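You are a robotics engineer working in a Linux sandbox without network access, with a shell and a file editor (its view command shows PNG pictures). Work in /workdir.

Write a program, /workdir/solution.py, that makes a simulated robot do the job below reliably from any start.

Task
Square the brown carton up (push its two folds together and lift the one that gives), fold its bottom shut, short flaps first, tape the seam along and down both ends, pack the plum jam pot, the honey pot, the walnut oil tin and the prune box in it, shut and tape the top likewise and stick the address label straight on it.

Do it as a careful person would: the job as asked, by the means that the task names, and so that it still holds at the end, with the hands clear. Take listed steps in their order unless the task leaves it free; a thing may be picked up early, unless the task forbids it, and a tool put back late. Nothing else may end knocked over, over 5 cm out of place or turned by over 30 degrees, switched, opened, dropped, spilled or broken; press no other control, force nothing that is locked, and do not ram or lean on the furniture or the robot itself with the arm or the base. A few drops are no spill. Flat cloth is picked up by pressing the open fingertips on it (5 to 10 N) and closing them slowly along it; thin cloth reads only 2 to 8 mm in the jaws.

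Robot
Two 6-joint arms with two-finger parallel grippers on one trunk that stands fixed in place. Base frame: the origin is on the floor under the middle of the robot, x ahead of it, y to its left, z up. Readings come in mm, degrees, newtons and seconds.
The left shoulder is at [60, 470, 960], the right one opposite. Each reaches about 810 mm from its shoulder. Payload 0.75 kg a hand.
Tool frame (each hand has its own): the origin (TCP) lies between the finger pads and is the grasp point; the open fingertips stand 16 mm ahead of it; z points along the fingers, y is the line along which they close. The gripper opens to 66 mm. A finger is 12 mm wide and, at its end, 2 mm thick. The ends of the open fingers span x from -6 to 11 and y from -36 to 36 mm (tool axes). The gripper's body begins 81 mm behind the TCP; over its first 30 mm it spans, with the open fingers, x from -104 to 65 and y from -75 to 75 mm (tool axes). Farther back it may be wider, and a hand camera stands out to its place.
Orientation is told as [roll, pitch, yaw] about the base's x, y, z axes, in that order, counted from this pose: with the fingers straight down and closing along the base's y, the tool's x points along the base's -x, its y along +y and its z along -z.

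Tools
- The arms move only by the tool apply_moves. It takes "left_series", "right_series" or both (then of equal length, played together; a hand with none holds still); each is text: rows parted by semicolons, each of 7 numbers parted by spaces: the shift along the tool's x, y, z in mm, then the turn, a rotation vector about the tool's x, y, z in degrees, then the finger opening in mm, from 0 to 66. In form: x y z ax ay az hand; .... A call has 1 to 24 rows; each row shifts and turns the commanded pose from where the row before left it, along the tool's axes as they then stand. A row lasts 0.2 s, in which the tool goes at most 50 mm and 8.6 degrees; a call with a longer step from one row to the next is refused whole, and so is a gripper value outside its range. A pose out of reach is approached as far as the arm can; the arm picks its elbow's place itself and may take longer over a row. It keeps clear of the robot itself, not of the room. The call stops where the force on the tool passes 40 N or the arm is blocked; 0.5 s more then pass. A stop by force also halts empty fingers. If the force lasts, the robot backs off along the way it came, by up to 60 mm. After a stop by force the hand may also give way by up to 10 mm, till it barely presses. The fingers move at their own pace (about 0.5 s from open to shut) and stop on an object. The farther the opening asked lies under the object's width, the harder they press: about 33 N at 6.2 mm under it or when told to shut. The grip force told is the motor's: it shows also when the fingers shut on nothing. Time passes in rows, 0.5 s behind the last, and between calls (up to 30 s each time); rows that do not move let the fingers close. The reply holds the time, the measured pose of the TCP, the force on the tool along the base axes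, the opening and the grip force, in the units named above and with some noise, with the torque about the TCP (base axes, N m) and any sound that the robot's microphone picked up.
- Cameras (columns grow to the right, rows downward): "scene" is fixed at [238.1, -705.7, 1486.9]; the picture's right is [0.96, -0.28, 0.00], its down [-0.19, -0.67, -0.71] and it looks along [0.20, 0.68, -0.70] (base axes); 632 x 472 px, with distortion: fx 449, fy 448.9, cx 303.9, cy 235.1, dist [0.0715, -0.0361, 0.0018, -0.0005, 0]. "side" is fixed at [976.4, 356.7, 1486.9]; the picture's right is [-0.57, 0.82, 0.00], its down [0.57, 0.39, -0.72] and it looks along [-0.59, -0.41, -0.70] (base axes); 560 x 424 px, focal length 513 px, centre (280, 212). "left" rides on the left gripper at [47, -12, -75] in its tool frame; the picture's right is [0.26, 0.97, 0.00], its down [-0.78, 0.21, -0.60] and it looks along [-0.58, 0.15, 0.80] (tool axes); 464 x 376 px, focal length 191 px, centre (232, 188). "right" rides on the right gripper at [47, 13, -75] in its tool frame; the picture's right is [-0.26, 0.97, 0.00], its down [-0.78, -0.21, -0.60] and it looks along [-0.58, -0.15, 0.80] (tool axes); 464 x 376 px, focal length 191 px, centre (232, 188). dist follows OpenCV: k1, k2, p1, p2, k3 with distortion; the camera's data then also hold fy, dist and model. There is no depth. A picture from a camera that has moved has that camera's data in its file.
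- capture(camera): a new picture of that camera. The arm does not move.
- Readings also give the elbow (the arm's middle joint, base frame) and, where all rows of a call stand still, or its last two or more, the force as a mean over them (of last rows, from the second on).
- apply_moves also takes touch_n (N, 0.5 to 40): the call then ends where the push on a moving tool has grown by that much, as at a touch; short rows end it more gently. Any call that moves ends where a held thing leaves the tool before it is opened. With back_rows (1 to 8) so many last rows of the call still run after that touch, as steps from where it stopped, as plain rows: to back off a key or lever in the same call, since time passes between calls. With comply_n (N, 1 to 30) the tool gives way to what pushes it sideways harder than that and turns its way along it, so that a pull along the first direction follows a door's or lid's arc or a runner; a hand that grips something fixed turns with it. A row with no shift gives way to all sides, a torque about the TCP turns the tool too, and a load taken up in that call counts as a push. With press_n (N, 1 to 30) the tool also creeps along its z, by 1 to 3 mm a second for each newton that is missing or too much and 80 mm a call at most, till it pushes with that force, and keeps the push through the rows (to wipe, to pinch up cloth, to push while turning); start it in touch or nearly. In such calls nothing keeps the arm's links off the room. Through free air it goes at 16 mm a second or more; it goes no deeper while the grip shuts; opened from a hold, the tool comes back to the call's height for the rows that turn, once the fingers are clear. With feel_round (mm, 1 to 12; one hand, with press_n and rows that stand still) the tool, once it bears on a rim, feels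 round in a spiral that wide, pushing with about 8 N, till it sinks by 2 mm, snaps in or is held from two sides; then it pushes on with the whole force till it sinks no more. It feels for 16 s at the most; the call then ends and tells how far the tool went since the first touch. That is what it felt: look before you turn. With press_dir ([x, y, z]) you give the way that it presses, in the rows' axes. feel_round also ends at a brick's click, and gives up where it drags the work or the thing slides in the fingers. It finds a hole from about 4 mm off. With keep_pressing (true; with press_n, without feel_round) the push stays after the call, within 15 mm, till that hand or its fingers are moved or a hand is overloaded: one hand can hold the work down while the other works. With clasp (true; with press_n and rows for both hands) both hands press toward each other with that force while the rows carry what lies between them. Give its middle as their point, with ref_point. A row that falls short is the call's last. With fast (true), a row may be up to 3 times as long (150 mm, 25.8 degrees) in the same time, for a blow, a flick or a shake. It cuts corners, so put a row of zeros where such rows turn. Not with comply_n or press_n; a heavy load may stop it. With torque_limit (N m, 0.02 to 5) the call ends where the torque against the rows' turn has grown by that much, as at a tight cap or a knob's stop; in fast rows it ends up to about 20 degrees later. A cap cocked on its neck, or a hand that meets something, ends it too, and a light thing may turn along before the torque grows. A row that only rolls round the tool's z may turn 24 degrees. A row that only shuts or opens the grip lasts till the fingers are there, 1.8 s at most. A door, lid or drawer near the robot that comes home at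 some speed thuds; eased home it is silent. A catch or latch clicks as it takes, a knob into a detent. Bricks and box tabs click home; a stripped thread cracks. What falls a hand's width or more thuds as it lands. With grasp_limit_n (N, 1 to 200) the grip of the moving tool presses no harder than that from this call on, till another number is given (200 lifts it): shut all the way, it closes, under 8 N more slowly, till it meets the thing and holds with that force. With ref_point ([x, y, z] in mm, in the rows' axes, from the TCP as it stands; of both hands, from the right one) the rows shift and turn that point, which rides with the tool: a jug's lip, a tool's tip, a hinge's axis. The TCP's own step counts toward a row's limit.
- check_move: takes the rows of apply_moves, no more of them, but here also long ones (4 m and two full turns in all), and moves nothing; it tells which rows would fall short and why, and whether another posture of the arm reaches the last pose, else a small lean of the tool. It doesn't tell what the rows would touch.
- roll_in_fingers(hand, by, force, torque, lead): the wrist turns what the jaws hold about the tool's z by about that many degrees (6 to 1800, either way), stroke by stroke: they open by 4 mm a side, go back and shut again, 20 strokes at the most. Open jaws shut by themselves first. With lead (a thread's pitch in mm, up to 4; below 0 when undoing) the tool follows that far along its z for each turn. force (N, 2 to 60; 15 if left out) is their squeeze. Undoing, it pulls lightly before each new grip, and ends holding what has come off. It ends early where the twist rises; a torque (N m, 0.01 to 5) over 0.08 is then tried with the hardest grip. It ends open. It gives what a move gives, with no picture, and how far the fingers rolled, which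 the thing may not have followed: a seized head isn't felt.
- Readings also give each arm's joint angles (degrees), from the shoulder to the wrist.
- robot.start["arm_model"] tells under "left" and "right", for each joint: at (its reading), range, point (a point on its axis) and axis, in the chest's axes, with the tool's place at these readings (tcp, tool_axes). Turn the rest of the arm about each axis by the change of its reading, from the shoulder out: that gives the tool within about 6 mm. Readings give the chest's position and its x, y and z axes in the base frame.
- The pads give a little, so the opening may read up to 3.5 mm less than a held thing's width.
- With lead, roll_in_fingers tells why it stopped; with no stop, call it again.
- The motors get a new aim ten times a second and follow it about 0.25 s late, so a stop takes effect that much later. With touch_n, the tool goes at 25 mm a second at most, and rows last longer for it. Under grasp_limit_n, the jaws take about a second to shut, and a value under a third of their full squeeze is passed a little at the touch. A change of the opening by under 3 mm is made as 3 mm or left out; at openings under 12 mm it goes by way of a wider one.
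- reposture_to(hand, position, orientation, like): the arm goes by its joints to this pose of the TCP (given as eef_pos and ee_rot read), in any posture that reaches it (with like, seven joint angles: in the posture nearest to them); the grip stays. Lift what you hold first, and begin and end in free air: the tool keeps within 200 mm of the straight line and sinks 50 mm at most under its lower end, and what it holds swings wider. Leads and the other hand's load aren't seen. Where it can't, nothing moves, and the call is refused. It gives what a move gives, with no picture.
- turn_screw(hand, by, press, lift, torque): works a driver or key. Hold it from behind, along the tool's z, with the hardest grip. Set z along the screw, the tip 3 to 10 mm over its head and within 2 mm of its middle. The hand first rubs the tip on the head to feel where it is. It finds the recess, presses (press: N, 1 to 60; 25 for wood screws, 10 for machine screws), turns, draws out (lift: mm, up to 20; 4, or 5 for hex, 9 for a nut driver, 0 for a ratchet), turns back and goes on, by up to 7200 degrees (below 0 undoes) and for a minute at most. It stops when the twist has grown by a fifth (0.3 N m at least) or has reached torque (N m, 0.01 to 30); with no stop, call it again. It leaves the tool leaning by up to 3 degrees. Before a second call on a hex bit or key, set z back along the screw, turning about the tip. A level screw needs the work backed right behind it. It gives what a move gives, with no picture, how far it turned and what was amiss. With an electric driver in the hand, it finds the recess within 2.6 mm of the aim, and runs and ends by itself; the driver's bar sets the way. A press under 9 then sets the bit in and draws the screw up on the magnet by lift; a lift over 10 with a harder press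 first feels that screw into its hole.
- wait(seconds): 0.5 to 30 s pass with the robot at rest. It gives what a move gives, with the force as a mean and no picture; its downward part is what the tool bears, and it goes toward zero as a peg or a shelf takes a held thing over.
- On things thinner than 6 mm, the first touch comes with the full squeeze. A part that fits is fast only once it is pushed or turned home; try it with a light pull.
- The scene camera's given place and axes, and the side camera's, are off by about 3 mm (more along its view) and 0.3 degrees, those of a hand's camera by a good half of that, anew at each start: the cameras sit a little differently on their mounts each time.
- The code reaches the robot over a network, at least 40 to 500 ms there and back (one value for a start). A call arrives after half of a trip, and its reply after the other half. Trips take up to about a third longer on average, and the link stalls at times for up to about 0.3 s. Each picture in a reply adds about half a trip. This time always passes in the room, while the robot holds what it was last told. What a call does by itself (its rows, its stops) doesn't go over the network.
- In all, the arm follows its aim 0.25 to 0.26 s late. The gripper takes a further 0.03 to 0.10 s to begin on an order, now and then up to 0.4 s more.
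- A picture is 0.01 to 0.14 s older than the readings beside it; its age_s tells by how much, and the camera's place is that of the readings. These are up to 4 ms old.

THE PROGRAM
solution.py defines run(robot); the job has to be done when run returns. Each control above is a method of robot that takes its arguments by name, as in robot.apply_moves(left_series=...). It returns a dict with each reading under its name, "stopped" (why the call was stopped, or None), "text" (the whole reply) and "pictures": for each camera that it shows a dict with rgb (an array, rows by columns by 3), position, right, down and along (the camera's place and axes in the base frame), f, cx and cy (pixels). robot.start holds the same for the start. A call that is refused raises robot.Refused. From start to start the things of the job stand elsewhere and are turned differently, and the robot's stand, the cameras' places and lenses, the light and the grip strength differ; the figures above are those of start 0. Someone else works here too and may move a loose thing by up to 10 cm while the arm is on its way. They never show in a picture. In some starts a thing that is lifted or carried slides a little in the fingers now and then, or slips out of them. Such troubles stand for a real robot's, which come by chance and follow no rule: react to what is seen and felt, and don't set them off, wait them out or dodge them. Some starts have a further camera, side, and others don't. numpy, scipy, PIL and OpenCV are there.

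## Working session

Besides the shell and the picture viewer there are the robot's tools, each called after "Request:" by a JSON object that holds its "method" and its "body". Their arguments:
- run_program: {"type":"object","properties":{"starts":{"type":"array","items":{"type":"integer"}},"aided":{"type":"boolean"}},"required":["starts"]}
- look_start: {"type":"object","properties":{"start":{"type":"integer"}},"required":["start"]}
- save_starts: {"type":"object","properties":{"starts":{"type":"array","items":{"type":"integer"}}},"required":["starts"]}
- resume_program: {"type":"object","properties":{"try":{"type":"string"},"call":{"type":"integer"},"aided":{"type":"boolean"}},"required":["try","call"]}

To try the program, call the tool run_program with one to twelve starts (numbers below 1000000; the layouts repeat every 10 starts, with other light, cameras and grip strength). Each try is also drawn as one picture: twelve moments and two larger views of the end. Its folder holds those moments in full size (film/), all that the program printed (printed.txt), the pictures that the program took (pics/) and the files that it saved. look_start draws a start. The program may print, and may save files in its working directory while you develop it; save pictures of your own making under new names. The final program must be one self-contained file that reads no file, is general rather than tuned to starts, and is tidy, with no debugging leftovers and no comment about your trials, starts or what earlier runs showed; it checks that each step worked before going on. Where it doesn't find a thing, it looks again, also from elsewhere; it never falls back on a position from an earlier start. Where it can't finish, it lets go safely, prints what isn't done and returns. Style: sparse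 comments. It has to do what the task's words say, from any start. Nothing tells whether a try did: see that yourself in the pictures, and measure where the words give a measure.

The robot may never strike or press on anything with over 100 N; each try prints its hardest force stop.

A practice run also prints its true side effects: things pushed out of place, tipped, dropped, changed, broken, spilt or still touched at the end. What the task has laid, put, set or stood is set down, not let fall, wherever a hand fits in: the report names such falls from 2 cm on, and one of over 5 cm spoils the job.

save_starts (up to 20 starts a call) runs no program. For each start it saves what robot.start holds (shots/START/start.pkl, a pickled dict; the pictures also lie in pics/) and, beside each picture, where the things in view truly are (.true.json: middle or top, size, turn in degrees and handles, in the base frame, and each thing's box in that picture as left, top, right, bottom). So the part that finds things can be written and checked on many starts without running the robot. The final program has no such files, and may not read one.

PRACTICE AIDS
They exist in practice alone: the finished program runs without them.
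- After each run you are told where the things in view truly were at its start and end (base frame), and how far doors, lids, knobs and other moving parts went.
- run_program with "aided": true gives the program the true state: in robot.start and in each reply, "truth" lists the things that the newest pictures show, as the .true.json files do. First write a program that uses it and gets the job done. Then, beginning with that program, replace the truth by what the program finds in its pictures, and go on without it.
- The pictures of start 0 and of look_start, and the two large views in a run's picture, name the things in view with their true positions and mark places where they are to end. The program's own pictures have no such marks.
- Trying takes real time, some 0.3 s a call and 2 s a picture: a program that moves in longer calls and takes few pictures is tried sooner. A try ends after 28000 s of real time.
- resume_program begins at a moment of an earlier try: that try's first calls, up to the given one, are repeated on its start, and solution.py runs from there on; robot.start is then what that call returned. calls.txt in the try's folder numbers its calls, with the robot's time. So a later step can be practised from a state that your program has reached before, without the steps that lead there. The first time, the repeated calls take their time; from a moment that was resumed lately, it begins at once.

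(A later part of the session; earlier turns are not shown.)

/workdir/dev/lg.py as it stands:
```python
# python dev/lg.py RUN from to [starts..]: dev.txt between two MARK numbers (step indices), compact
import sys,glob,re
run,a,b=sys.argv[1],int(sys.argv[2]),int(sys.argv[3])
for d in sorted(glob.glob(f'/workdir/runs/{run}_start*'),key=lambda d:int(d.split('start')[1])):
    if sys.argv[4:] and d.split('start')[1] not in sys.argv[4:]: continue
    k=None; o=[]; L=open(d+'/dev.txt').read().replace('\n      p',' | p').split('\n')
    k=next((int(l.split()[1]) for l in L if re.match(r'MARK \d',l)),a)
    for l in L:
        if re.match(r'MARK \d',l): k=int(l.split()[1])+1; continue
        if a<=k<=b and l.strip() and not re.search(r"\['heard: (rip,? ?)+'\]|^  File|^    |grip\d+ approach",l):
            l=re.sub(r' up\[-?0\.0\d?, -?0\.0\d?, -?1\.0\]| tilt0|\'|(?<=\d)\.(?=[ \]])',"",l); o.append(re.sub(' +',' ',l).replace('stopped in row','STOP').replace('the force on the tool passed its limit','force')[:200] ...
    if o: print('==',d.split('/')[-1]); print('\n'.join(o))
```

```bash
cd /workdir && python dev/lg.py 088 2 3 64 72 68 | cut -c1-200
```

```text
== 088_start64
L242 fold_short_flaps:74 q0.56 n136 err[-0.5, -0.2, 0.1] yaw-0.2 sh-0.2 {rb: 5} worst7 | p[379.5 40.3 866.4] az46.0 sh88 fb=-36 bb=-39 rb=-5
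L257 fold_short_flaps:79 q0.52 n148 err[-0.4, 0.1, 0.0] yaw-0.1 sh-0.0 {bb: -5} worst6 | p[382.2 45.5 866.5] az47.3 sh87 fb=-36 bb=-39 lb=56 rb=57
MARK - fold_long_flaps 258
L272 fold_first_flap:112 q0.52 n114 err[-1.1, 1.2, 0.1] yaw0.1 sh-0.4 {bb: -5} worst5 | p[382.1 45.5 866.4] az47.4 sh87 fb=-36 bb=-39 lb=56 rb=57
L289 fold_first_flap:116 q0.46 n62 err[-0.5, 1.6, 0.2] yaw0.3 sh0.3 {lb: -6, rb: -5} worst8 | p[385.9 42.5 866.3] az47.4 sh88 ft=-3 fb=-40 bb=53 lb=96 rb=95
L298 fold_first_flap:121 q0.39/0.40 n81 err[22.2, -11.7, 0.4] yaw-1.4 sh0.4 {bt: 8, bb: 26} worst38 BAD | p[363.2 55.8 866.1] az49.2 sh87 fb=-36 bt=-8 bb=64 lb=87 rb=89
 >> 315 STOP 2 (left hand): force a []
 >> 316 STOP 4 (left hand): force a []
L320 fold_second_flap:130 q0.17/0.27 n73 err[60.6, -23.9, 0.0] yaw-14.4 tilt6 sh-2.1 {fb: 75, bb: 69, lb: 8, rb: 8} worst175 BAD | p[324.8 67.9 866.5] az62.3 up[0.1, 0.02, -0.99] sh90 fb=15 bb=21 lb=8
L332 hold_seam:143 q0.17/0.34 n89 err[106.1, -39.1, 8.4] yaw-29.1 tilt16 sh-2.1 {fb: 83, bb: 70, lb: 8, rb: 8} worst270 BAD | p[279.3 83.1 858.1] az77.5 up[0.27, 0.0, -0.96] sh90 fb=7 bb=20 lb=82 rb=8
MARK - take_gun 333
S338 find:117 tape gun [635.4 70.1 769 ] 90 err[1.8, -0.7, 0.0] yaw0.2
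S345 close_in:131 tape gun [636.3 69.2 769 ] 90 err[2.7, -1.6, 0.0] yaw0.4
 grip351 take_gun:59 l w23.1
MARK - run_tape 353
H357 tape_near_end:90 [183.1 33.3 1.4] g-52.8 w21.8 roller[-146.5 -39.2 -38.1] TRUE [181.5 35.2 1.9] [ 2.7 -54.5 -1.4] roller[-145 -45.4 -35 ]
H369 tape_near_end:95 [182.9 33.5 2 ] g-53.2 w21.8 roller[-107.8 6.5 14.6] TRUE [180.4 34.6 2.3] [ 4.6 -55.2 -0.9] roller[-111 -1.8 16.2]
H375 tape_near_end:98 [183.7 33.9 1.8] g-53.0 w21.8 roller[-71.3 9.6 -22.9] TRUE [181.5 34.4 3 ] [ -0.7 -53.9 1.1] roller[-72.9 8.3 -21.1]
L388 tape_far_end:104 q0.13/0.36 n77 err[110.0, -121.3, 9.6] yaw-52.0 tilt19 sh-1.9 {fb: 83, bb: 73, lb: 10, rb: 9} worst334 BAD | p[275.4 165.4 856.9] az99.6 up[0.32, -0.0, -0.95] sh90 fb=7 bb=17 lb=
H389 tape_far_end:105 [182.8 33.1 1.9] g-53.3 w21.8 roller[ 95 6.9 -19.6] TRUE [181.8 34.1 2.6] [ 0.7 -54.5 -0.3] roller[ 96 3.2 -19 ]
H404 tape_far_end:111 [183.3 33 2.2] g-53.9 w21.8 roller[ 63.6 12.5 -29.4] TRUE [182 33.4 3.2] [ 0.6 -54.2 -0 ] roller[ 64.6 12.4 -28.7]
MARK - return_gun 406
H407 return_gun:122 [183.4 33.3 2.4] g-54.4 w21.8 roller[177.8 -0.5 57.2] TRUE [182.4 33.9 2.8] [ -0.2 -53.8 -0.2] roller[179.5 1.7 57 ]
S416 return_gun:130 tape gun [626.7 68.6 769 ] 94 err[1.3, -0.8, 0.0] yaw0.1
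L426 come_to_ends:52 q0.12/0.24 n43 err[110.7, -121.3, 9.7] yaw-51.5 tilt19 sh-1.9 {fb: 83, bb: 74, lb: 11, rb: 9} worst334 BAD | p[274.7 165.4 856.8] az99.2 up[0.32, -0.0, -0.95] sh90 fb=7 bb=16 lb=7
AGAIN444 come_to_ends:52 UNSEEN q0.20/0.21/0.29 n44 err[110.9, -121.4, 9.8] yaw-51.4 tilt19 sh-1.9 {fb: 83, bb: 74, lb: 11, rb: 9} worst335 BAD | p[274.5 165.5 856.7] az99.1 up[0.32, -0.0, -0.95] sh90
FAILED tape the bottom at 444: Failure(the carton is not to be seen) File "/workdir/src/f_sight.py", line 189, in come_to
== 088_start68
L243 fold_short_flaps:74 q0.51 n105 err[-0.2, -0.2, 0.1] yaw-0.1 sh-0.3 {rb: 5} worst7 | p[376.8 41.3 866.4] az45.3 sh89 fb=-37 bb=-39 rb=-6
L258 fold_short_flaps:79 q0.50 n114 err[-0.5, -1.0, 0.0] yaw-0.2 sh-0.1 worst4 | p[377.8 42.1 866.5] az46.7 sh88 fb=-36 bb=-39 lb=57 rb=57
MARK - fold_long_flaps 259
L273 fold_first_flap:112 q0.56 n118 err[-0.5, 1.1, 0.1] yaw0.5 sh-0.8 worst4 | p[377.8 42.1 866.4] az46.7 sh88 fb=-36 bb=-39 lb=57 rb=57
L290 fold_first_flap:116 q0.55 n92 err[-0.1, 0.5, 0.2] yaw0.1 sh0.1 {lb: -6, rb: -5} worst9 | p[381 39.9 866.3] az46.7 sh88 fb=-41 bb=52 lb=96 rb=95
L299 fold_first_flap:121 q0.59 n126 err[0.4, -0.3, 0.2] yaw0.4 sh0.0 worst2 | p[378.1 43.3 866.3] az46.7 sh88 fb=-36 bb=90 lb=90 rb=90
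L320 fold_second_flap:130 q0.49 n114 err[-0.3, -0.3, 0.2] yaw0.1 sh-0.3 worst3 | p[379.6 44 866.3] az46.9 sh88 fb=90 bb=90 lb=90 rb=90
L332 hold_seam:143 q0.52 n130 err[-0.4, -1.0, 0.3] yaw0.2 sh-0.6 worst3 | p[377.5 46.3 866.2] az47.0 sh88 fb=90 bb=90 lb=90 rb=90
MARK - take_gun 333
S338 find:117 tape gun [653.4 78.8 769 ] 87 err[1.8, -1.7, 0.0] yaw0.1
FAILED tape the bottom at 338: Failure(the left hand cannot reach so far) File "/workdir/dev/job.py", line 95, in f
== 088_start72
L239 fold_short_flaps:74 q0.62 n173 err[-1.2, -0.3, 0.1] yaw-0.1 sh0.0 {rb: 7} worst8 | p[377.3 41.7 866.4] az45.8 sh89 fb=-36 bb=-39 rb=-7
L254 fold_short_flaps:79 q0.59 n190 err[-0.9, -0.3, 0.1] yaw-0.2 sh0.4 worst3 | p[379.4 42.7 866.4] az47.6 sh87 fb=-36 bb=-39 lb=56 rb=57
MARK - fold_long_flaps 255
L269 fold_first_flap:112 q0.61 n142 err[-1.6, -1.5, 0.2] yaw-0.0 sh-0.2 worst4 | p[379.4 42.7 866.3] az47.6 sh87 fb=-36 bb=-39 lb=56 rb=57
L286 fold_first_flap:116 q0.58 n80 err[-1.0, 1.9, 0.2] yaw0.1 sh0.6 {lb: -6, rb: -6} worst9 | p[382.8 39.4 866.3] az47.6 sh88 ft=-3 fb=-42 bb=49 lb=96 rb=96
L295 fold_first_flap:121 q0.49 n111 err[-0.1, -0.3, 0.9] yaw1.1 sh0.2 {bt: 9, bb: 21} worst27 BAD | p[367.4 57.5 865.6] az47.2 sh87 fb=-36 bt=-9 bb=69 lb=87 rb=89
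REVISED295 fold_first_flap:121 (back, -1) 90->71
 >> 310 STOP 4 (left hand): force a []
L317 fold_second_flap:130 q0.14/0.21 n34 err[67.4, -42.4, 0.9] yaw-9.5 tilt13 sh-1.6 {fb: 14, bb: 42} worst118 BAD | p[300 99.7 865.6] az58.5 up[0.22, 0.02, -0.97] sh89 fb=76 bb=29 lb=89 rb=89
L329 hold_seam:143 q0.22/0.38 n82 err[86.5, -33.0, 7.1] yaw-26.5 tilt9 sh-1.2 {fb: 48, bb: 72, rb: 5} worst190 BAD | p[280.9 90.3 859.4] az75.0 up[0.15, 0.0, -0.99] sh89 fb=42 bb=18 lb=87 rb=85
MARK - take_gun 330
S336 find:117 tape gun [634.1 73.3 769 ] 90 err[2.3, -0.5, 0.0] yaw0.2
S343 close_in:131 tape gun [632.9 73.1 769 ] 90 err[1.1, -0.6, 0.0] yaw0.1
 grip348 take_gun:59 l w22.4
MARK - run_tape 349
H353 tape_near_end:90 [182.2 32.1 2.1] g-40.4 w21.6 roller[-150.1 3.8 -40.2] TRUE [181.5 34 0.8] [ 2.5 -41.4 -0.8] roller[-148.8 -2.2 -39.5]
H366 tape_near_end:95 [181.6 32.1 2 ] g-40.4 w21.6 roller[-106.7 8.1 15.6] TRUE [180.5 34.6 -0.2] [ 9.1 -42.5 -2.7] roller[-107.6 -6.4 16.5]
H372 tape_near_end:98 [181.4 32.7 4.1] g-39.8 w21.6 roller[-70.1 11.8 -18.4] TRUE [182.5 34.4 0.9] [ 4.2 -41.7 -1.2] roller[-69.6 0 -20.2]
L385 tape_far_end:104 q0.08/0.07 n11 err[85.3, -144.1, 7.0] yaw-57.8 tilt16 sh-1.3 {fb: 49, bb: 69, rb: 5} worst304 BAD | p[282.1 201.3 859.5] az105.9 up[0.26, 0.0, -0.97] sh89 fb=41 bb=21 lb=87 rb=85
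H386 tape_far_end:105 [182 32.5 1.6] g-40.7 w21.6 roller[ 95.8 0.3 -21.6] TRUE [182.3 33.7 0.3] [ 0.7 -41.2 0.4] roller[ 94.9 -2.7 -22 ]
H401 tape_far_end:111 [182.5 32.9 3.1] g-41.3 w21.6 roller[ 65.5 12.5 -26.9] TRUE [182.4 34.3 0.7] [ 0.4 -41.3 0.5] roller[ 65 10.1 -26.5]
MARK - return_gun 403
H404 return_gun:122 [181.8 32.4 3.2] g-42.5 w21.6 roller[177.4 -1.7 58.1] TRUE [183.1 33.4 0.3] [ 0.4 -41.3 0.2] roller[176.4 -1.1 57.1]
S413 return_gun:130 tape gun [634.2 70.4 769 ] 93 err[0.6, -1.3, 0.0] yaw-0.1
L423 come_to_ends:52 q0.12/0.23 n38 err[86.9, -143.0, 7.5] yaw-56.8 tilt16 sh-1.3 {bb: 69, rb: 5} worst303 BAD | p[280.5 200.3 859 ] az104.9 up[0.27, 0.0, -0.96] sh89 fb=90 bb=21 lb=87 rb=85
AGAIN441 come_to_ends:52 UNSEEN q0.24/0.13/0.21 n42 err[86.9, -143.0, 7.5] yaw-56.8 tilt16 sh-1.3 {fb: 49, bb: 69, rb: 5} worst303 BAD | p[280.4 200.2 859 ] az104.9 up[0.27, 0.0, -0.96] sh89 fb=41 bb=
FAILED tape the bottom at 441: Failure(the carton is not to be seen) File "/workdir/src/f_sight.py", line 189, in come_to
```

```bash
cd /workdir && python dev/lg.py 088 3 7 70 | cut -c1-180 | grep -v " bear"
```

```text
== 088_start70
MARK - take_gun 332
S337 find:117 tape gun [667.5 71.2 769 ] 95 err[0.9, -0.8, 0.0] yaw-0.3
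S344 close_in:131 tape gun [666.8 71.7 769 ] 95 err[0.1, -0.3, 0.0] yaw-0.4
 grip350 take_gun:59 l w22.4
MARK - run_tape 352
H356 tape_near_end:90 [182.2 33.7 3.9] g-38.5 w21.8 roller[-147.6 12.1 -40.3] TRUE [183.1 35 4.2] [ -7.4 -38.4 2.8] roller[-147.7 17.4 -41.1]
H369 tape_near_end:95 [183 32.8 3.3] g-39.4 w21.9 roller[-111.9 -4.1 11 ] TRUE [182.8 33.2 3.1] [ 3 -40.6 2 ] roller[-120.4 -9 8.8]
H375 tape_near_end:98 [183.7 33.7 3.6] g-38.1 w21.8 roller[-71.1 5 15.5] TRUE [183.9 34.3 3.3] [ -0.1 -39.7 1.3] roller[-74.5 -0.1 14.4]
L388 tape_far_end:104 q0.43/0.43 n91 err[0.4, 0.2, 0.2] yaw-0.4 sh0.5 worst2 | p[375.5 46.5 866.3] az49.2 sh88 fb=90 bb=90 lb=90 rb=90
H389 tape_far_end:105 [183.3 32.7 3.3] g-37.4 w21.8 roller[79.7 3.3 14.8] TRUE [183.8 33.8 2.4] [ 0.6 -39 0.9] roller[77.3 -2.7 14.7]
H404 tape_far_end:111 [184.9 32.5 2 ] g-35.5 w23.3 roller[110.1 8.8 -32.7] TRUE [183.8 32.9 1.3] [ -0.5 -35.9 -7.3] roller[125.9 5.8 -50 ]
 >> 405 None [heard: snap]
MARK - return_gun 406
H407 return_gun:122 [183.9 31.7 2.5] g-36.3 w23.3 roller[176 -1.2 60.3] TRUE [183.4 31.9 2.2] [ -0 -35.9 -7.3] roller[194.4 -1.5 47.3]
 >> 414 None ["left hand out of reach, approached as far as the arm can: row 1 (row 1: the arm cant take that pose from this"]
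S418 return_gun:130 tape gun [657.4 69.5 769 ] 101 err[1.8, -1.0, 0.0] yaw0.1
L428 come_to_ends:52 q0.60 n128 err[-0.4, -0.2, 0.1] yaw-0.1 sh-0.4 worst2 | p[375.2 45.4 866.4] az49.2 sh88 fb=90 bb=90 lb=90 rb=90
TAPED428 True [[0.56, 0.54], [0.75, 0.61], [0.68, 0.66], [0.65], [0.8]]
MARK - roll_over 429
L435 come_to_ends:52 q0.61 n130 err[-0.6, -0.1, 0.1] yaw-0.1 sh-0.5 worst2 | p[375.2 45.4 866.4] az49.2 sh88 fb=90 bb=90 lb=90 rb=90
L447 roll_over:87 q0.62 n102 err[-1.0, 0.0, -1.0] yaw0.2 sh-0.6 worst2 | p[422 -24.6 867.5] az67.7 sh88 fb=90 bb=90 lb=90 rb=90
 MOVED 456 plum jam pot [467.0, 217.0, 771.0] [453.0, 223.0, 771.0] 0
L459 roll_over:101 q0.63 n141 err[-1.0, -0.6, 0.1] yaw-0.5 sh-0.6 worst2 | p[395.9 31.6 792.4] az50.0 sh88 fb=90 bb=90 lb=90 rb=90
L471 spread:56 q0.62 n112 err[-1.2, 0.3, 0.1] yaw-0.5 sh-0.6 worst3 | p[395.8 31.6 792.4] az50.0 sh88 fb=90 bb=90 lb=90 rb=90
L486 spread:61 q0.63 n126 err[-0.6, 0.6, 0.2] yaw0.1 sh-0.2 worst2 | p[393.9 31.7 792.3] az50.6 sh88 fb=90 bb=90 lt=-38 lb=90 rt=-37 rb=90
L495 spread:56 q0.56 n106 err[0.2, -1.5, 0.2] yaw-0.1 sh-0.7 worst3 | p[394 31.7 792.3] az50.6 sh88 fb=90 bb=90 lt=-38 lb=90 rt=-37 rb=90
L510 spread:61 q0.28/0.54 n129 err[-1.1, -2.0, -0.0] yaw0.5 sh0.9 worst4 | p[355.4 54.7 792.5] az43.3 sh88 ft=-33 fb=90 bt=-20 bb=90 lt=-38 lb=90 rt=-37 rb=90
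MARK - centre 511
L525 come_to_ends:52 q0.56 n126 err[-1.0, -0.7, -0.0] yaw-0.3 sh-0.7 worst3 | p[355.4 54.6 792.5] az43.3 sh88 ft=-33 fb=90 bt=-20 bb=90 lt=-38 lb=90 rt=-37 rb=90
 >> 526 None ["right hand out of reach, approached as far as the arm can: row 1 (row 1: the arm would meet the robots body; "]
 >> 527 None ["right hand out of reach, approached as far as the arm can: row 2 (row 2: the arm would meet the robots body; "]
 >> 528 None ["right hand out of reach, approached as far as the arm can: row 1 (row 1: the arm would meet the robots body; "]
 >> 529 None ["right hand out of reach, approached as far as the arm can: row 1 (row 1: the arm would meet the robots body; "]
 >> 530 None ["right hand out of reach, approached as far as the arm can: row 1 (row 1: the arm would meet the robots body; "]
 >> 531 None ["right hand out of reach, approached as far as the arm can: row 1 (row 1: the arm would meet the robots body; "]
 >> 532 None ["right hand out of reach, approached as far as the arm can: row 1 (row 1: the arm would meet the robots body; "]
 >> 533 None ["right hand out of reach, approached as far as the arm can: row 1 (row 1: the arm would meet the robots body; "]
 >> 534 None ["right hand out of reach, approached as far as the arm can: row 1 (row 1: the arm would meet the robots body; "]
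 >> 535 None ["right hand out of reach, approached as far as the arm can: row 1 (row 1: the arm would meet the robots body; "]
L540 centre:79 q0.21/0.57 n186 err[-2.2, 0.1, -0.1] yaw0.1 sh-0.5 worst4 | p[356.3 52.2 792.6] az41.1 sh88 ft=-33 fb=90 bt=-19 bb=90 lt=-31 lb=90 rt=-37 rb=90
L548 come_to_ends:52 q0.52 n141 err[-0.6, -0.9, -0.1] yaw-0.3 sh-0.9 worst4 | p[356.3 52.2 792.6] az41.1 sh88 ft=-33 fb=90 bt=-20 bb=90 lt=-31 lb=90 rt=-37 rb=90
 >> 549 None ["right hand out of reach, approached as far as the arm can: row 2 (row 2: the arm would meet the robots body; "]
 >> 550 None ["right hand out of reach, approached as far as the arm can: row 2 (row 2: the arm would meet the robots body; "]
 >> 551 None ["right hand out of reach, approached as far as the arm can: row 1 (row 1: the arm would meet the robots body; "]
 >> 552 None ["right hand out of reach, approached as far as the arm can: row 1 (row 1: the arm would meet the robots body; "]
 >> 553 None ["right hand out of reach, approached as far as the arm can: row 1 (row 1: the arm would meet the robots body; "]
 >> 554 None ["right hand out of reach, approached as far as the arm can: row 1 (row 1: the arm would meet the robots body; "]
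 >> 555 None ["right hand out of reach, approached as far as the arm can: row 1 (row 1: the arm would meet the robots body; "]
 >> 556 None ["right hand out of reach, approached as far as the arm can: row 1 (row 1: the arm would meet the robots body; "]
 >> 557 None ["right hand out of reach, approached as far as the arm can: row 1 (row 1: the arm would meet the robots body; "]
 >> 558 None ["right hand out of reach, approached as far as the arm can: row 1 (row 1: the arm would meet the robots body; "]
L563 centre:79 q0.21/0.57 n186 err[-1.9, 0.3, -0.0] yaw0.0 sh-0.3 worst4 | p[354.9 50.4 792.5] az40.5 sh88 ft=-33 fb=90 bt=-19 bb=90 lt=-31 lb=90 rt=-37 rb=90
MARK - pack 566
S570 close_in:131 plum jam pot UNSEEN
S574 find:117 plum jam pot [454.4 223.7 740 ] 0 err[-0.1, -1.4, 0.0] yaw0.0
S578 close_in:131 plum jam pot [455 223.7 740 ] 0 err[0.5, -1.5, 0.0] yaw0.0
 grip584 pack:55 l w52.9
L590 lower_in:32 q0.59 n188 err[-1.4, 0.0, -0.0] yaw0.2 sh0.1 worst3 | p[354.9 50.5 792.5] az40.4 sh88 ft=-33 fb=90 bt=-20 bb=90 lt=-31 lb=90 rt=-37 rb=90
 MOVED 600 plum jam pot [383.0, 20.0, 965.0] [381.0, 14.0, 775.0] 0
L603 pack:70 q0.59 n181 err[-1.8, -0.1, -0.1] yaw0.3 sh0.2 worst3 | p[354.9 50.4 792.6] az40.4 sh88 ft=-33 fb=90 bt=-20 bb=90 lt=-31 lb=90 rt=-37 rb=90
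MARK - centre 604
L616 come_to_ends:52 q0.53 n144 err[-0.5, -0.6, -0.1] yaw-0.0 sh-0.3 worst3 | p[354.9 50.4 792.6] az40.4 sh88 ft=-33 fb=90 bt=-20 bb=90 lt=-31 lb=90 rt=-37 rb=90
 >> 617 None ["right hand out of reach, approached as far as the arm can: row 2 (row 2: the arm would meet the robots body; "]
 >> 618 None ["right hand out of reach, approached as far as the arm can: row 2 (row 2: the arm would meet the robots body; "]
 >> 619 None ["right hand out of reach, approached as far as the arm can: row 1 (row 1: the arm would meet the robots body; "]
 >> 620 None ["right hand out of reach, approached as far as the arm can: row 1 (row 1: the arm would meet the robots body; "]
 >> 621 None ["right hand out of reach, approached as far as the arm can: row 1 (row 1: the arm would meet the robots body; "]
 >> 622 None ["right hand out of reach, approached as far as the arm can: row 1 (row 1: the arm would meet the robots body; "]
 >> 623 None ["right hand out of reach, approached as far as the arm can: row 1 (row 1: the arm would meet the robots body; "]
 >> 624 None ["right hand out of reach, approached as far as the arm can: row 1 (row 1: the arm would meet the robots body; "]
 >> 625 None ["right hand out of reach, approached as far as the arm can: row 1 (row 1: the arm would meet the robots body; "]
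 >> 626 None ["right hand out of reach, approached as far as the arm can: row 1 (row 1: the arm would meet the robots body; "]
L631 centre:79 q0.20/0.56 n184 err[-2.2, 0.6, -0.1] yaw0.2 sh-0.1 worst4 | p[354.9 50.4 792.6] az40.5 sh88 ft=-33 fb=90 bt=-20 bb=90 lt=-30 lb=90 rt=-37 rb=90
L640 come_to_ends:52 q0.51 n141 err[-0.5, -0.6, -0.1] yaw-0.4 sh-1.0 worst5 | p[354.9 50.5 792.6] az40.5 sh88 ft=-33 fb=90 bt=-20 bb=90 lt=-30 lb=90 rt=-37 rb=90
 >> 641 None ["right hand out of reach, approached as far as the arm can: row 2 (row 2: the arm would meet the robots body; "]
 >> 642 None ["right hand out of reach, approached as far as the arm can: row 2 (row 2: the arm would meet the robots body; "]
 >> 643 None ["right hand out of reach, approached as far as the arm can: row 1 (row 1: the arm would meet the robots body; "]
 >> 644 None ["right hand out of reach, approached as far as the arm can: row 1 (row 1: the arm would meet the robots body; "]
 >> 645 None ["right hand out of reach, approached as far as the arm can: row 1 (row 1: the arm would meet the robots body; "]
 >> 646 None ["right hand out of reach, approached as far as the arm can: row 1 (row 1: the arm would meet the robots body; "]
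 >> 647 None ["right hand out of reach, approached as far as the arm can: row 1 (row 1: the arm would meet the robots body; "]
 >> 648 None ["right hand out of reach, approached as far as the arm can: row 1 (row 1: the arm would meet the robots body; "]
 >> 649 None ["right hand out of reach, approached as far as the arm can: row 1 (row 1: the arm would meet the robots body; "]
 >> 650 None ["right hand out of reach, approached as far as the arm can: row 1 (row 1: the arm would meet the robots body; "]
L655 centre:79 q0.23/0.57 n191 err[-1.6, 0.0, -0.2] yaw0.1 sh-0.4 worst4 | p[355.2 49.8 792.7] az40.0 sh88 ft=-33 fb=90 bt=-20 bb=90 lt=-29 lb=90 rt=-37 rb=90
MARK - pack 658
S662 close_in:131 honey pot [356.8 343.2 740 ] 0 err[0.6, -0.8, 0.0] yaw0.0
 grip668 pack:55 l w50.8
L674 lower_in:32 q0.61 n200 err[-1.1, -0.3, -0.2] yaw-0.1 sh-0.1 worst2 | p[355.3 49.9 792.7] az40.0 sh88 ft=-33 fb=90 bt=-20 bb=90 lt=-29 lb=90 rt=-37 rb=90
 MOVED 684 honey pot [327.0, 87.0, 968.0] [330.0, 85.0, 775.0] 0
L687 pack:70 q0.63 n201 err[-1.1, -0.4, -0.1] yaw-0.0 sh-0.0 worst3 | p[355.3 49.9 792.6] az40.0 sh88 ft=-33 fb=90 bt=-20 bb=90 lt=-29 lb=90 rt=-37 rb=90
MARK - centre 688
L700 come_to_ends:52 q0.54 n137 err[-0.8, -0.5, -0.1] yaw-0.0 sh-0.5 worst4 | p[355.3 49.9 792.6] az40.0 sh88 ft=-33 fb=90 bt=-20 bb=90 lt=-29 lb=90 rt=-37 rb=90
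 >> 701 None ["right hand out of reach, approached as far as the arm can: row 2 (row 2: the arm would meet the robots body; "]
 >> 702 None ["right hand out of reach, approached as far as the arm can: row 2 (row 2: the arm would meet the robots body; "]
 >> 703 None ["right hand out of reach, approached as far as the arm can: row 1 (row 1: the arm would meet the robots body; "]
 >> 704 None ["right hand out of reach, approached as far as the arm can: row 1 (row 1: the arm would meet the robots body; "]
 >> 705 None ["right hand out of reach, approached as far as the arm can: row 1 (row 1: the arm would meet the robots body; "]
 >> 706 None ["right hand out of reach, approached as far as the arm can: row 1 (row 1: the arm would meet the robots body; "]
 >> 707 None ["right hand out of reach, approached as far as the arm can: row 1 (row 1: the arm would meet the robots body; "]
 >> 708 None ["right hand out of reach, approached as far as the arm can: row 1 (row 1: the arm would meet the robots body; "]
 >> 709 None ["right hand out of reach, approached as far as the arm can: row 1 (row 1: the arm would meet the robots body; "]
 >> 710 None ["right hand out of reach, approached as far as the arm can: row 1 (row 1: the arm would meet the robots body; "]
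L715 centre:79 q0.23/0.56 n188 err[-1.9, 0.3, -0.1] yaw0.2 sh-0.3 worst4 | p[355.2 49.9 792.6] az40.0 sh88 ft=-33 fb=90 bt=-20 bb=90 lt=-29 lb=90 rt=-37 rb=90
L724 come_to_ends:52 q0.53 n139 err[-0.9, -0.6, -0.1] yaw-0.2 sh-0.7 worst4 | p[355.3 49.9 792.6] az40.0 sh88 ft=-33 fb=90 bt=-20 bb=90 lt=-29 lb=90 rt=-37 rb=90
 >> 725 None ["right hand out of reach, approached as far as the arm can: row 2 (row 2: the arm would meet the robots body; "]
 >> 726 None ["right hand out of reach, approached as far as the arm can: row 2 (row 2: the arm would meet the robots body; "]
 >> 727 None ["right hand out of reach, approached as far as the arm can: row 1 (row 1: the arm would meet the robots body; "]
 >> 728 None ["right hand out of reach, approached as far as the arm can: row 1 (row 1: the arm would meet the robots body; "]
 >> 729 None ["right hand out of reach, approached as far as the arm can: row 1 (row 1: the arm would meet the robots body; "]
 >> 730 None ["right hand out of reach, approached as far as the arm can: row 1 (row 1: the arm would meet the robots body; "]
 >> 731 None ["right hand out of reach, approached as far as the arm can: row 1 (row 1: the arm would meet the robots body; "]
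 >> 732 None ["right hand out of reach, approached as far as the arm can: row 1 (row 1: the arm would meet the robots body; "]
 >> 733 None ["right hand out of reach, approached as far as the arm can: row 1 (row 1: the arm would meet the robots body; "]
 >> 734 None ["right hand out of reach, approached as far as the arm can: row 1 (row 1: the arm would meet the robots body; "]
L739 centre:79 q0.24/0.56 n187 err[-2.1, 0.4, -0.1] yaw0.2 sh-0.4 worst4 | p[355.2 49.9 792.6] az40.0 sh88 ft=-33 fb=90 bt=-20 bb=90 lt=-29 lb=90 rt=-37 rb=90
MARK - pack 742
S746 close_in:131 walnut oil tin [373.2 257.4 740 ] 5 err[-0.3, 0.5, 0.0] yaw0.4
 grip752 pack:55 l w43.9
L758 lower_in:32 q0.60 n181 err[-1.3, -0.2, -0.0] yaw-0.1 sh-0.1 worst3 | p[355.2 49.9 792.5] az40.0 sh88 ft=-33 fb=90 bt=-20 bb=90 lt=-29 lb=90 rt=-37 rb=90
 MOVED 771 walnut oil tin [406.0, 97.0, 965.0] [404.0, 95.0, 777.0] 0
L774 pack:70 q0.61 n184 err[-1.3, -0.1, 0.2] yaw0.2 sh0.0 worst4 | p[355.2 49.9 792.3] az40.0 sh88 ft=-33 fb=90 bt=-20 bb=90 lt=-29 lb=90 rt=-37 rb=90
MARK - centre 775
L785 come_to_ends:52 q0.54 n137 err[-1.4, -0.4, 0.1] yaw0.2 sh-0.3 worst4 | p[355.2 49.9 792.4] az40.0 sh88 ft=-33 fb=90 bt=-20 bb=90 lt=-29 lb=90 rt=-37 rb=90
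 >> 786 None ["right hand out of reach, approached as far as the arm can: row 2 (row 2: the arm would meet the robots body; "]
 >> 787 None ["right hand out of reach, approached as far as the arm can: row 2 (row 2: the arm would meet the robots body; "]
 >> 788 None ["right hand out of reach, approached as far as the arm can: row 1 (row 1: the arm would meet the robots body; "]
 >> 789 None ["right hand out of reach, approached as far as the arm can: row 1 (row 1: the arm would meet the robots body; "]
 >> 790 None ["right hand out of reach, approached as far as the arm can: row 1 (row 1: the arm would meet the robots body; "]
 >> 791 None ["right hand out of reach, approached as far as the arm can: row 1 (row 1: the arm would meet the robots body; "]
 >> 792 None ["right hand out of reach, approached as far as the arm can: row 1 (row 1: the arm would meet the robots body; "]
 >> 793 None ["right hand out of reach, approached as far as the arm can: row 1 (row 1: the arm would meet the robots body; "]
 >> 794 None ["right hand out of reach, approached as far as the arm can: row 1 (row 1: the arm would meet the robots body; "]
 >> 795 None ["right hand out of reach, approached as far as the arm can: row 1 (row 1: the arm would meet the robots body; "]
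L800 centre:79 q0.58 n183 err[-1.9, 0.2, 0.1] yaw0.4 sh-0.3 worst4 | p[355 49.7 792.4] az39.9 sh88 ft=-33 fb=90 bt=-20 bb=90 lt=-29 lb=90 rt=-37 rb=90
L809 come_to_ends:52 q0.54 n137 err[-1.2, -0.6, 0.1] yaw0.2 sh-0.6 worst5 | p[355.1 49.7 792.4] az39.8 sh88 ft=-33 fb=90 bt=-20 bb=90 lt=-29 lb=90 rt=-37 rb=90
 >> 810 None ["right hand out of reach, approached as far as the arm can: row 2 (row 2: the arm would meet the robots body; "]
 >> 811 None ["right hand out of reach, approached as far as the arm can: row 2 (row 2: the arm would meet the robots body; "]
 >> 812 None ["right hand out of reach, approached as far as the arm can: row 1 (row 1: the arm would meet the robots body; "]
 >> 813 None ["right hand out of reach, approached as far as the arm can: row 1 (row 1: the arm would meet the robots body; "]
 >> 814 None ["right hand out of reach, approached as far as the arm can: row 1 (row 1: the arm would meet the robots body; "]
 >> 815 None ["right hand out of reach, approached as far as the arm can: row 1 (row 1: the arm would meet the robots body; "]
 >> 816 None ["right hand out of reach, approached as far as the arm can: row 1 (row 1: the arm would meet the robots body; "]
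 >> 817 None ["right hand out of reach, approached as far as the arm can: row 1 (row 1: the arm would meet the robots body; "]
 >> 818 None ["right hand out of reach, approached as far as the arm can: row 1 (row 1: the arm would meet the robots body; "]
 >> 819 None ["right hand out of reach, approached as far as the arm can: row 2 (row 2: the arm would meet the robots body; "]
L824 centre:79 q0.56 n188 err[-1.8, 0.2, 0.1] yaw0.3 sh-0.4 worst4 | p[355 49.5 792.4] az39.8 sh88 ft=-33 fb=90 bt=-20 bb=90 lt=-29 lb=90 rt=-37 rb=90
MARK - pack 827
S832 close_in:131 prune box [448.1 352 740 ] 84 err[-1.1, -0.1, 0.0] yaw-0.5
 grip838 pack:55 l w44.4
L845 lower_in:32 q0.61 n178 err[-1.5, 0.4, 0.1] yaw0.1 sh-0.0 worst3 | p[355 49.5 792.4] az39.7 sh88 ft=-33 fb=90 bt=-20 bb=90 lt=-29 lb=90 rt=-37 rb=90
 MOVED 855 prune box [304.0, 9.0, 957.0] [305.0, 9.0, 767.0] 0
L858 pack:70 q0.59 n188 err[-1.4, 0.2, 0.1] yaw0.0 sh-0.1 worst3 | p[354.2 50 792.4] az39.4 sh88 ft=-33 fb=90 bt=-20 bb=90 lt=-29 lb=90 rt=-37 rb=90
MARK - centre 859
L870 come_to_ends:52 q0.54 n138 err[-1.1, -0.2, 0.1] yaw0.2 sh-0.5 worst4 | p[354.2 50.1 792.4] az39.4 sh88 ft=-33 fb=90 bt=-20 bb=90 lt=-29 lb=90 rt=-37 rb=90
 >> 871 None ["right hand out of reach, approached as far as the arm can: row 2 (row 2: the arm would meet the robots body; "]
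 >> 872 None ["right hand out of reach, approached as far as the arm can: row 2 (row 2: the arm would meet the robots body; "]
 >> 873 None ["right hand out of reach, approached as far as the arm can: row 1 (row 1: the arm would meet the robots body; "]
 >> 874 None ["right hand out of reach, approached as far as the arm can: row 1 (row 1: the arm would meet the robots body; "]
 >> 875 None ["right hand out of reach, approached as far as the arm can: row 1 (row 1: the arm would meet the robots body; "]
 >> 876 None ["right hand out of reach, approached as far as the arm can: row 1 (row 1: the arm would meet the robots body; "]
 >> 877 None ["right hand out of reach, approached as far as the arm can: row 1 (row 1: the arm would meet the robots body; "]
 >> 878 None ["right hand out of reach, approached as far as the arm can: row 1 (row 1: the arm would meet the robots body; "]
 >> 879 None ["right hand out of reach, approached as far as the arm can: row 1 (row 1: the arm would meet the robots body; "]
 >> 880 None ["right hand out of reach, approached as far as the arm can: row 2 (row 2: the arm would meet the robots body; "]
L885 centre:79 q0.56 n190 err[-1.7, 0.1, 0.1] yaw0.3 sh-0.4 worst4 | p[354.3 49.7 792.4] az39.2 sh88 ft=-33 fb=90 bt=-20 bb=90 lt=-29 lb=90 rt=-36 rb=90
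L894 come_to_ends:52 q0.52 n141 err[-1.4, -0.4, 0.1] yaw0.2 sh-0.5 worst5 | p[354.4 49.8 792.4] az39.1 sh88 ft=-33 fb=90 bt=-20 bb=90 lt=-29 lb=90 rt=-36 rb=90
 >> 895 None ["right hand out of reach, approached as far as the arm can: row 2 (row 2: the arm would meet the robots body; "]
 >> 896 None ["right hand out of reach, approached as far as the arm can: row 2 (row 2: the arm would meet the robots body; "]
 >> 897 None ["right hand out of reach, approached as far as the arm can: row 1 (row 1: the arm would meet the robots body; "]
 >> 898 None ["right hand out of reach, approached as far as the arm can: row 1 (row 1: the arm would meet the robots body; "]
 >> 899 None ["right hand out of reach, approached as far as the arm can: row 1 (row 1: the arm would meet the robots body; "]
 >> 900 None ["right hand out of reach, approached as far as the arm can: row 1 (row 1: the arm would meet the robots body; "]
 >> 901 None ["right hand out of reach, approached as far as the arm can: row 1 (row 1: the arm would meet the robots body; "]
 >> 902 None ["right hand out of reach, approached as far as the arm can: row 1 (row 1: the arm would meet the robots body; "]
 >> 903 None ["right hand out of reach, approached as far as the arm can: row 1 (row 1: the arm would meet the robots body; "]
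 >> 904 None ["right hand out of reach, approached as far as the arm can: row 1 (row 1: the arm would meet the robots body; "]
L909 centre:79 q0.56 n190 err[-1.6, -0.1, 0.1] yaw0.2 sh-0.3 worst4 | p[354.3 49.7 792.4] az39.2 sh88 ft=-33 fb=90 bt=-20 bb=90 lt=-29 lb=90 rt=-36 rb=90
 MOVED 916 plum jam pot [380.0, 13.0, 775.0] [371.0, 18.0, 775.0] 0
 MOVED 916 honey pot [330.0, 85.0, 774.0] [328.0, 95.0, 774.0] 0
 MOVED 916 prune box [305.0, 9.0, 767.0] [296.0, 20.0, 767.0] 0
L919 fold_short_flaps:74 q0.59 n159 err[-1.1, 0.8, 0.1] yaw0.4 sh0.9 worst6 | p[348.5 57.2 792.4] az34.1 sh88 ft=-33 fb=90 bt=-20 bb=90 lt=-29 lb=90 rt=-28 rb=90
L936 fold_short_flaps:79 q0.59 n159 err[-1.0, 0.7, 0.1] yaw-0.0 sh-0.1 worst6 | p[348.5 57.1 792.4] az34.1 sh88 ft=-33 fb=90 bt=-20 bb=90 lt=60 lb=90 rt=59 rb=90
MARK - fold_long_flaps 937
L950 fold_first_flap:112 q0.55 n107 err[-0.5, -0.2, 0.2] yaw0.8 sh0.6 worst6 | p[348.5 57.1 792.3] az34.1 sh88 ft=-33 fb=90 bt=-20 bb=90 lt=60 lb=90 rt=59 rb=90
L966 fold_first_flap:116 q0.50 n68 err[-0.5, 0.2, 0.2] yaw0.8 sh0.7 {bt: 5, lt: -4, rt: -4} worst7 | p[348.5 57 792.3] az34.1 sh88 ft=44 fb=90 bt=-24 bb=90 lt=94 lb=90 rt=94 rb=90
L975 fold_first_flap:121 q0.55 n110 err[-0.0, -0.1, 0.2] yaw0.7 sh0.7 worst3 | p[348.5 57.4 792.3] az34.1 sh88 ft=90 fb=90 bt=-20 bb=90 lt=90 lb=90 rt=90 rb=90
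L996 fold_second_flap:130 q0.49 n109 err[-0.7, -1.1, 0.3] yaw0.3 sh0.2 worst2 | p[347.2 59.9 792.2] az33.0 sh88 ft=90 fb=90 bt=90 bb=90 lt=90 lb=90 rt=90 rb=90
L1008 hold_seam:143 q0.55 n120 err[-1.1, -0.3, 0.3] yaw0.3 sh-0.2 worst2 | p[346.1 62.3 792.2] az35.8 sh88 ft=90 fb=90 bt=90 bb=90 lt=90 lb=90 rt=90 rb=90
MARK - take_gun 1009
S1013 find:117 tape gun [655.1 70.4 769 ] 100 err[-0.5, -0.1, 0.0] yaw-0.7
S1016 close_in:131 tape gun [657 70.4 769 ] 101 err[1.4, -0.1, 0.0] yaw-0.2
 grip1022 take_gun:59 l w23.3
MARK - run_tape 1023
H1028 tape_near_end:90 [183.1 32.6 -2.2] g-43.6 w21.8 roller[-146.3 -17.3 -26.5] TRUE [183.2 34 -3.9] [ 5.6 -44.7 -2.4] roller[-145.4 -26.1 -25.5]
H1042 tape_near_end:95 [184.5 32.9 -1.5] g-43.4 w22.1 roller[-110.6 -5.5 14.1] TRUE [184.9 33.4 -2.4] [ 2 -43.4 1.9] roller[-117.9 -6.8 11.6]
H1048 tape_near_end:98 [184.8 32.9 -0.9] g-42.4 w21.8 roller[-70 3.4 17 ] TRUE [185.7 34 -2.3] [ 0.7 -43.4 1.2] roller[-73.3 -1.3 15.3]
 >> 1052 None [heard: snap]
L1061 tape_far_end:104 q0.52 n98 err[-0.3, 0.3, 0.3] yaw-0.5 sh-1.5 worst3 | p[346 62.4 792.2] az35.8 sh88 ft=90 fb=90 bt=90 bb=90 lt=90 lb=90 rt=90 rb=90
H1062 tape_far_end:105 [185 32.4 -2.6] g-42.9 w21.8 roller[96.3 -4 18.1] TRUE [185 34.2 -2.8] [ 0.7 -43.4 0.6] roller[95.4 -5.9 18 ]
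 >> 1068 None [heard: snap]
H1077 tape_far_end:111 [186.6 31.4 -2.6] g-44.2 w22.3 roller[117.2 -6 -32.4] TRUE [186.7 32.4 -3.2] [ -2.7 -45.1 -3.6] roller[126.6 -8.5 -43.9]
 >> 1078 None [heard: snap]
MARK - return_gun 1079
H1080 return_gun:122 [186.8 32.6 -3.1] g-44.4 w22.3 roller[177.8 -2.3 74.8] TRUE [185.2 32.7 -2.9] [ -2.3 -45.1 -3.2] roller[188.9 -3.6 68.4]
S1089 return_gun:130 tape gun [668.2 75.2 769 ] 99 err[0.6, -0.5, 0.0] yaw-0.1
L1098 come_to_ends:52 q0.67 n124 err[-1.1, -0.3, 0.2] yaw-0.4 sh-0.8 worst2 | p[346 62.4 792.3] az35.8 sh87 ft=90 fb=90 bt=90 bb=90 lt=90 lb=90 rt=90 rb=90
TAPED1102 False [[-0.01, -0.02, -0.02, 0.0, -0.01], [-0.01, -0.01, -0.01, -0.01], [-0.01, -0.02, -0.01, -0.01], [0.22, 0.62], [0.53]]
MARK - press_seam 1103
MARK - centre 1103
L1110 come_to_ends:52 q0.65 n121 err[-1.5, -0.3, 0.3] yaw-0.2 sh-0.6 worst3 | p[346 62.4 792.2] az35.7 sh87 ft=90 fb=90 bt=90 bb=90 lt=90 lb=90 rt=90 rb=90
 >> 1111 None ["right hand out of reach, approached as far as the arm can: row 1 (row 1: the arm would meet the robots body; "]
 >> 1112 None ["right hand out of reach, approached as far as the arm can: row 2 (row 2: the arm would meet the robots body; "]
 >> 1113 None ["right hand out of reach, approached as far as the arm can: row 1 (row 1: the arm would meet the robots body; "]
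 >> 1114 None ["right hand out of reach, approached as far as the arm can: row 1 (row 1: the arm would meet the robots body; "]
 >> 1115 None ["right hand out of reach, approached as far as the arm can: row 1 (row 1: the arm would meet the robots body; "]
 >> 1116 None ["right hand out of reach, approached as far as the arm can: row 1 (row 1: the arm would meet the robots body; "]
 >> 1117 None ["right hand out of reach, approached as far as the arm can: row 1 (row 1: the arm would meet the robots body; "]
 >> 1118 None ["right hand out of reach, approached as far as the arm can: row 1 (row 1: the arm would meet the robots body; "]
 >> 1119 None ["right hand out of reach, approached as far as the arm can: row 5 (row 5: the arm would meet the robots body; "]
 >> 1120 None ["right hand out of reach, approached as far as the arm can: row 1 (row 1: the arm would meet the robots body; "]
L1125 centre:79 q0.32/0.69 n145 err[-1.7, -0.1, 0.3] yaw0.3 sh0.1 worst2 | p[346 62.4 792.2] az35.7 sh87 ft=90 fb=90 bt=90 bb=90 lt=90 lb=90 rt=90 rb=90
L1132 come_to_ends:52 q0.65 n124 err[-1.2, -0.2, 0.3] yaw-0.0 sh-0.2 worst2 | p[346 62.4 792.2] az35.7 sh87 ft=90 fb=90 bt=90 bb=90 lt=90 lb=90 rt=90 rb=90
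 >> 1133 None ["right hand out of reach, approached as far as the arm can: row 2 (row 2: the arm would meet the robots body; "]
 >> 1134 None ["right hand out of reach, approached as far as the arm can: row 2 (row 2: the arm would meet the robots body; "]
 >> 1135 None ["right hand out of reach, approached as far as the arm can: row 1 (row 1: the arm would meet the robots body; "]
 >> 1136 None ["right hand out of reach, approached as far as the arm can: row 1 (row 1: the arm would meet the robots body; "]
 >> 1137 None ["right hand out of reach, approached as far as the arm can: row 1 (row 1: the arm would meet the robots body; "]
 >> 1138 None ["right hand out of reach, approached as far as the arm can: row 1 (row 1: the arm would meet the robots body; "]
 >> 1139 None ["right hand out of reach, approached as far as the arm can: row 1 (row 1: the arm would meet the robots body; "]
 >> 1140 None ["right hand out of reach, approached as far as the arm can: row 1 (row 1: the arm would meet the robots body; "]
 >> 1141 None ["right hand out of reach, approached as far as the arm can: row 6 (row 6: the arm would meet the robots body; "]
 >> 1142 None ["right hand out of reach, approached as far as the arm can: row 1 (row 1: the arm would meet the robots body; "]
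L1147 centre:79 q0.30/0.68 n143 err[-2.1, -0.2, 0.3] yaw0.5 sh0.6 worst3 | p[346 62.4 792.2] az35.7 sh87 ft=90 fb=90 bt=90 bb=90 lt=90 lb=90 rt=90 rb=90
L1151 press_seam:145 q0.68 n143 err[-1.9, -0.1, 0.3] yaw0.5 sh0.8 worst3 | p[346 62.4 792.2] az35.8 sh87 ft=90 fb=90 bt=90 bb=90 lt=90 lb=90 rt=90 rb=90
MARK - take_gun 1157
S1160 find:117 tape gun [668.5 74.6 769 ] 99 err[0.9, -1.1, 0.0] yaw-0.3
S1163 close_in:131 tape gun [669.4 74.9 769 ] 99 err[1.8, -0.9, 0.0] yaw0.0
 grip1169 take_gun:59 l w0.0
FALSE1171 take_gun []
MARK - take_gun 1171
 MOVED 1174 red tape gun [693.0, 220.0, 769.0] [718.0, 210.0, 769.0] 0
S1174 find:117 tape gun [672.9 70.3 769 ] 91 err[0.7, -1.0, 0.0] yaw-0.1
FAILED tape the top at 1174: Failure(the left hand cannot reach so far) File "/workdir/dev/job.py", line 95, in f
```

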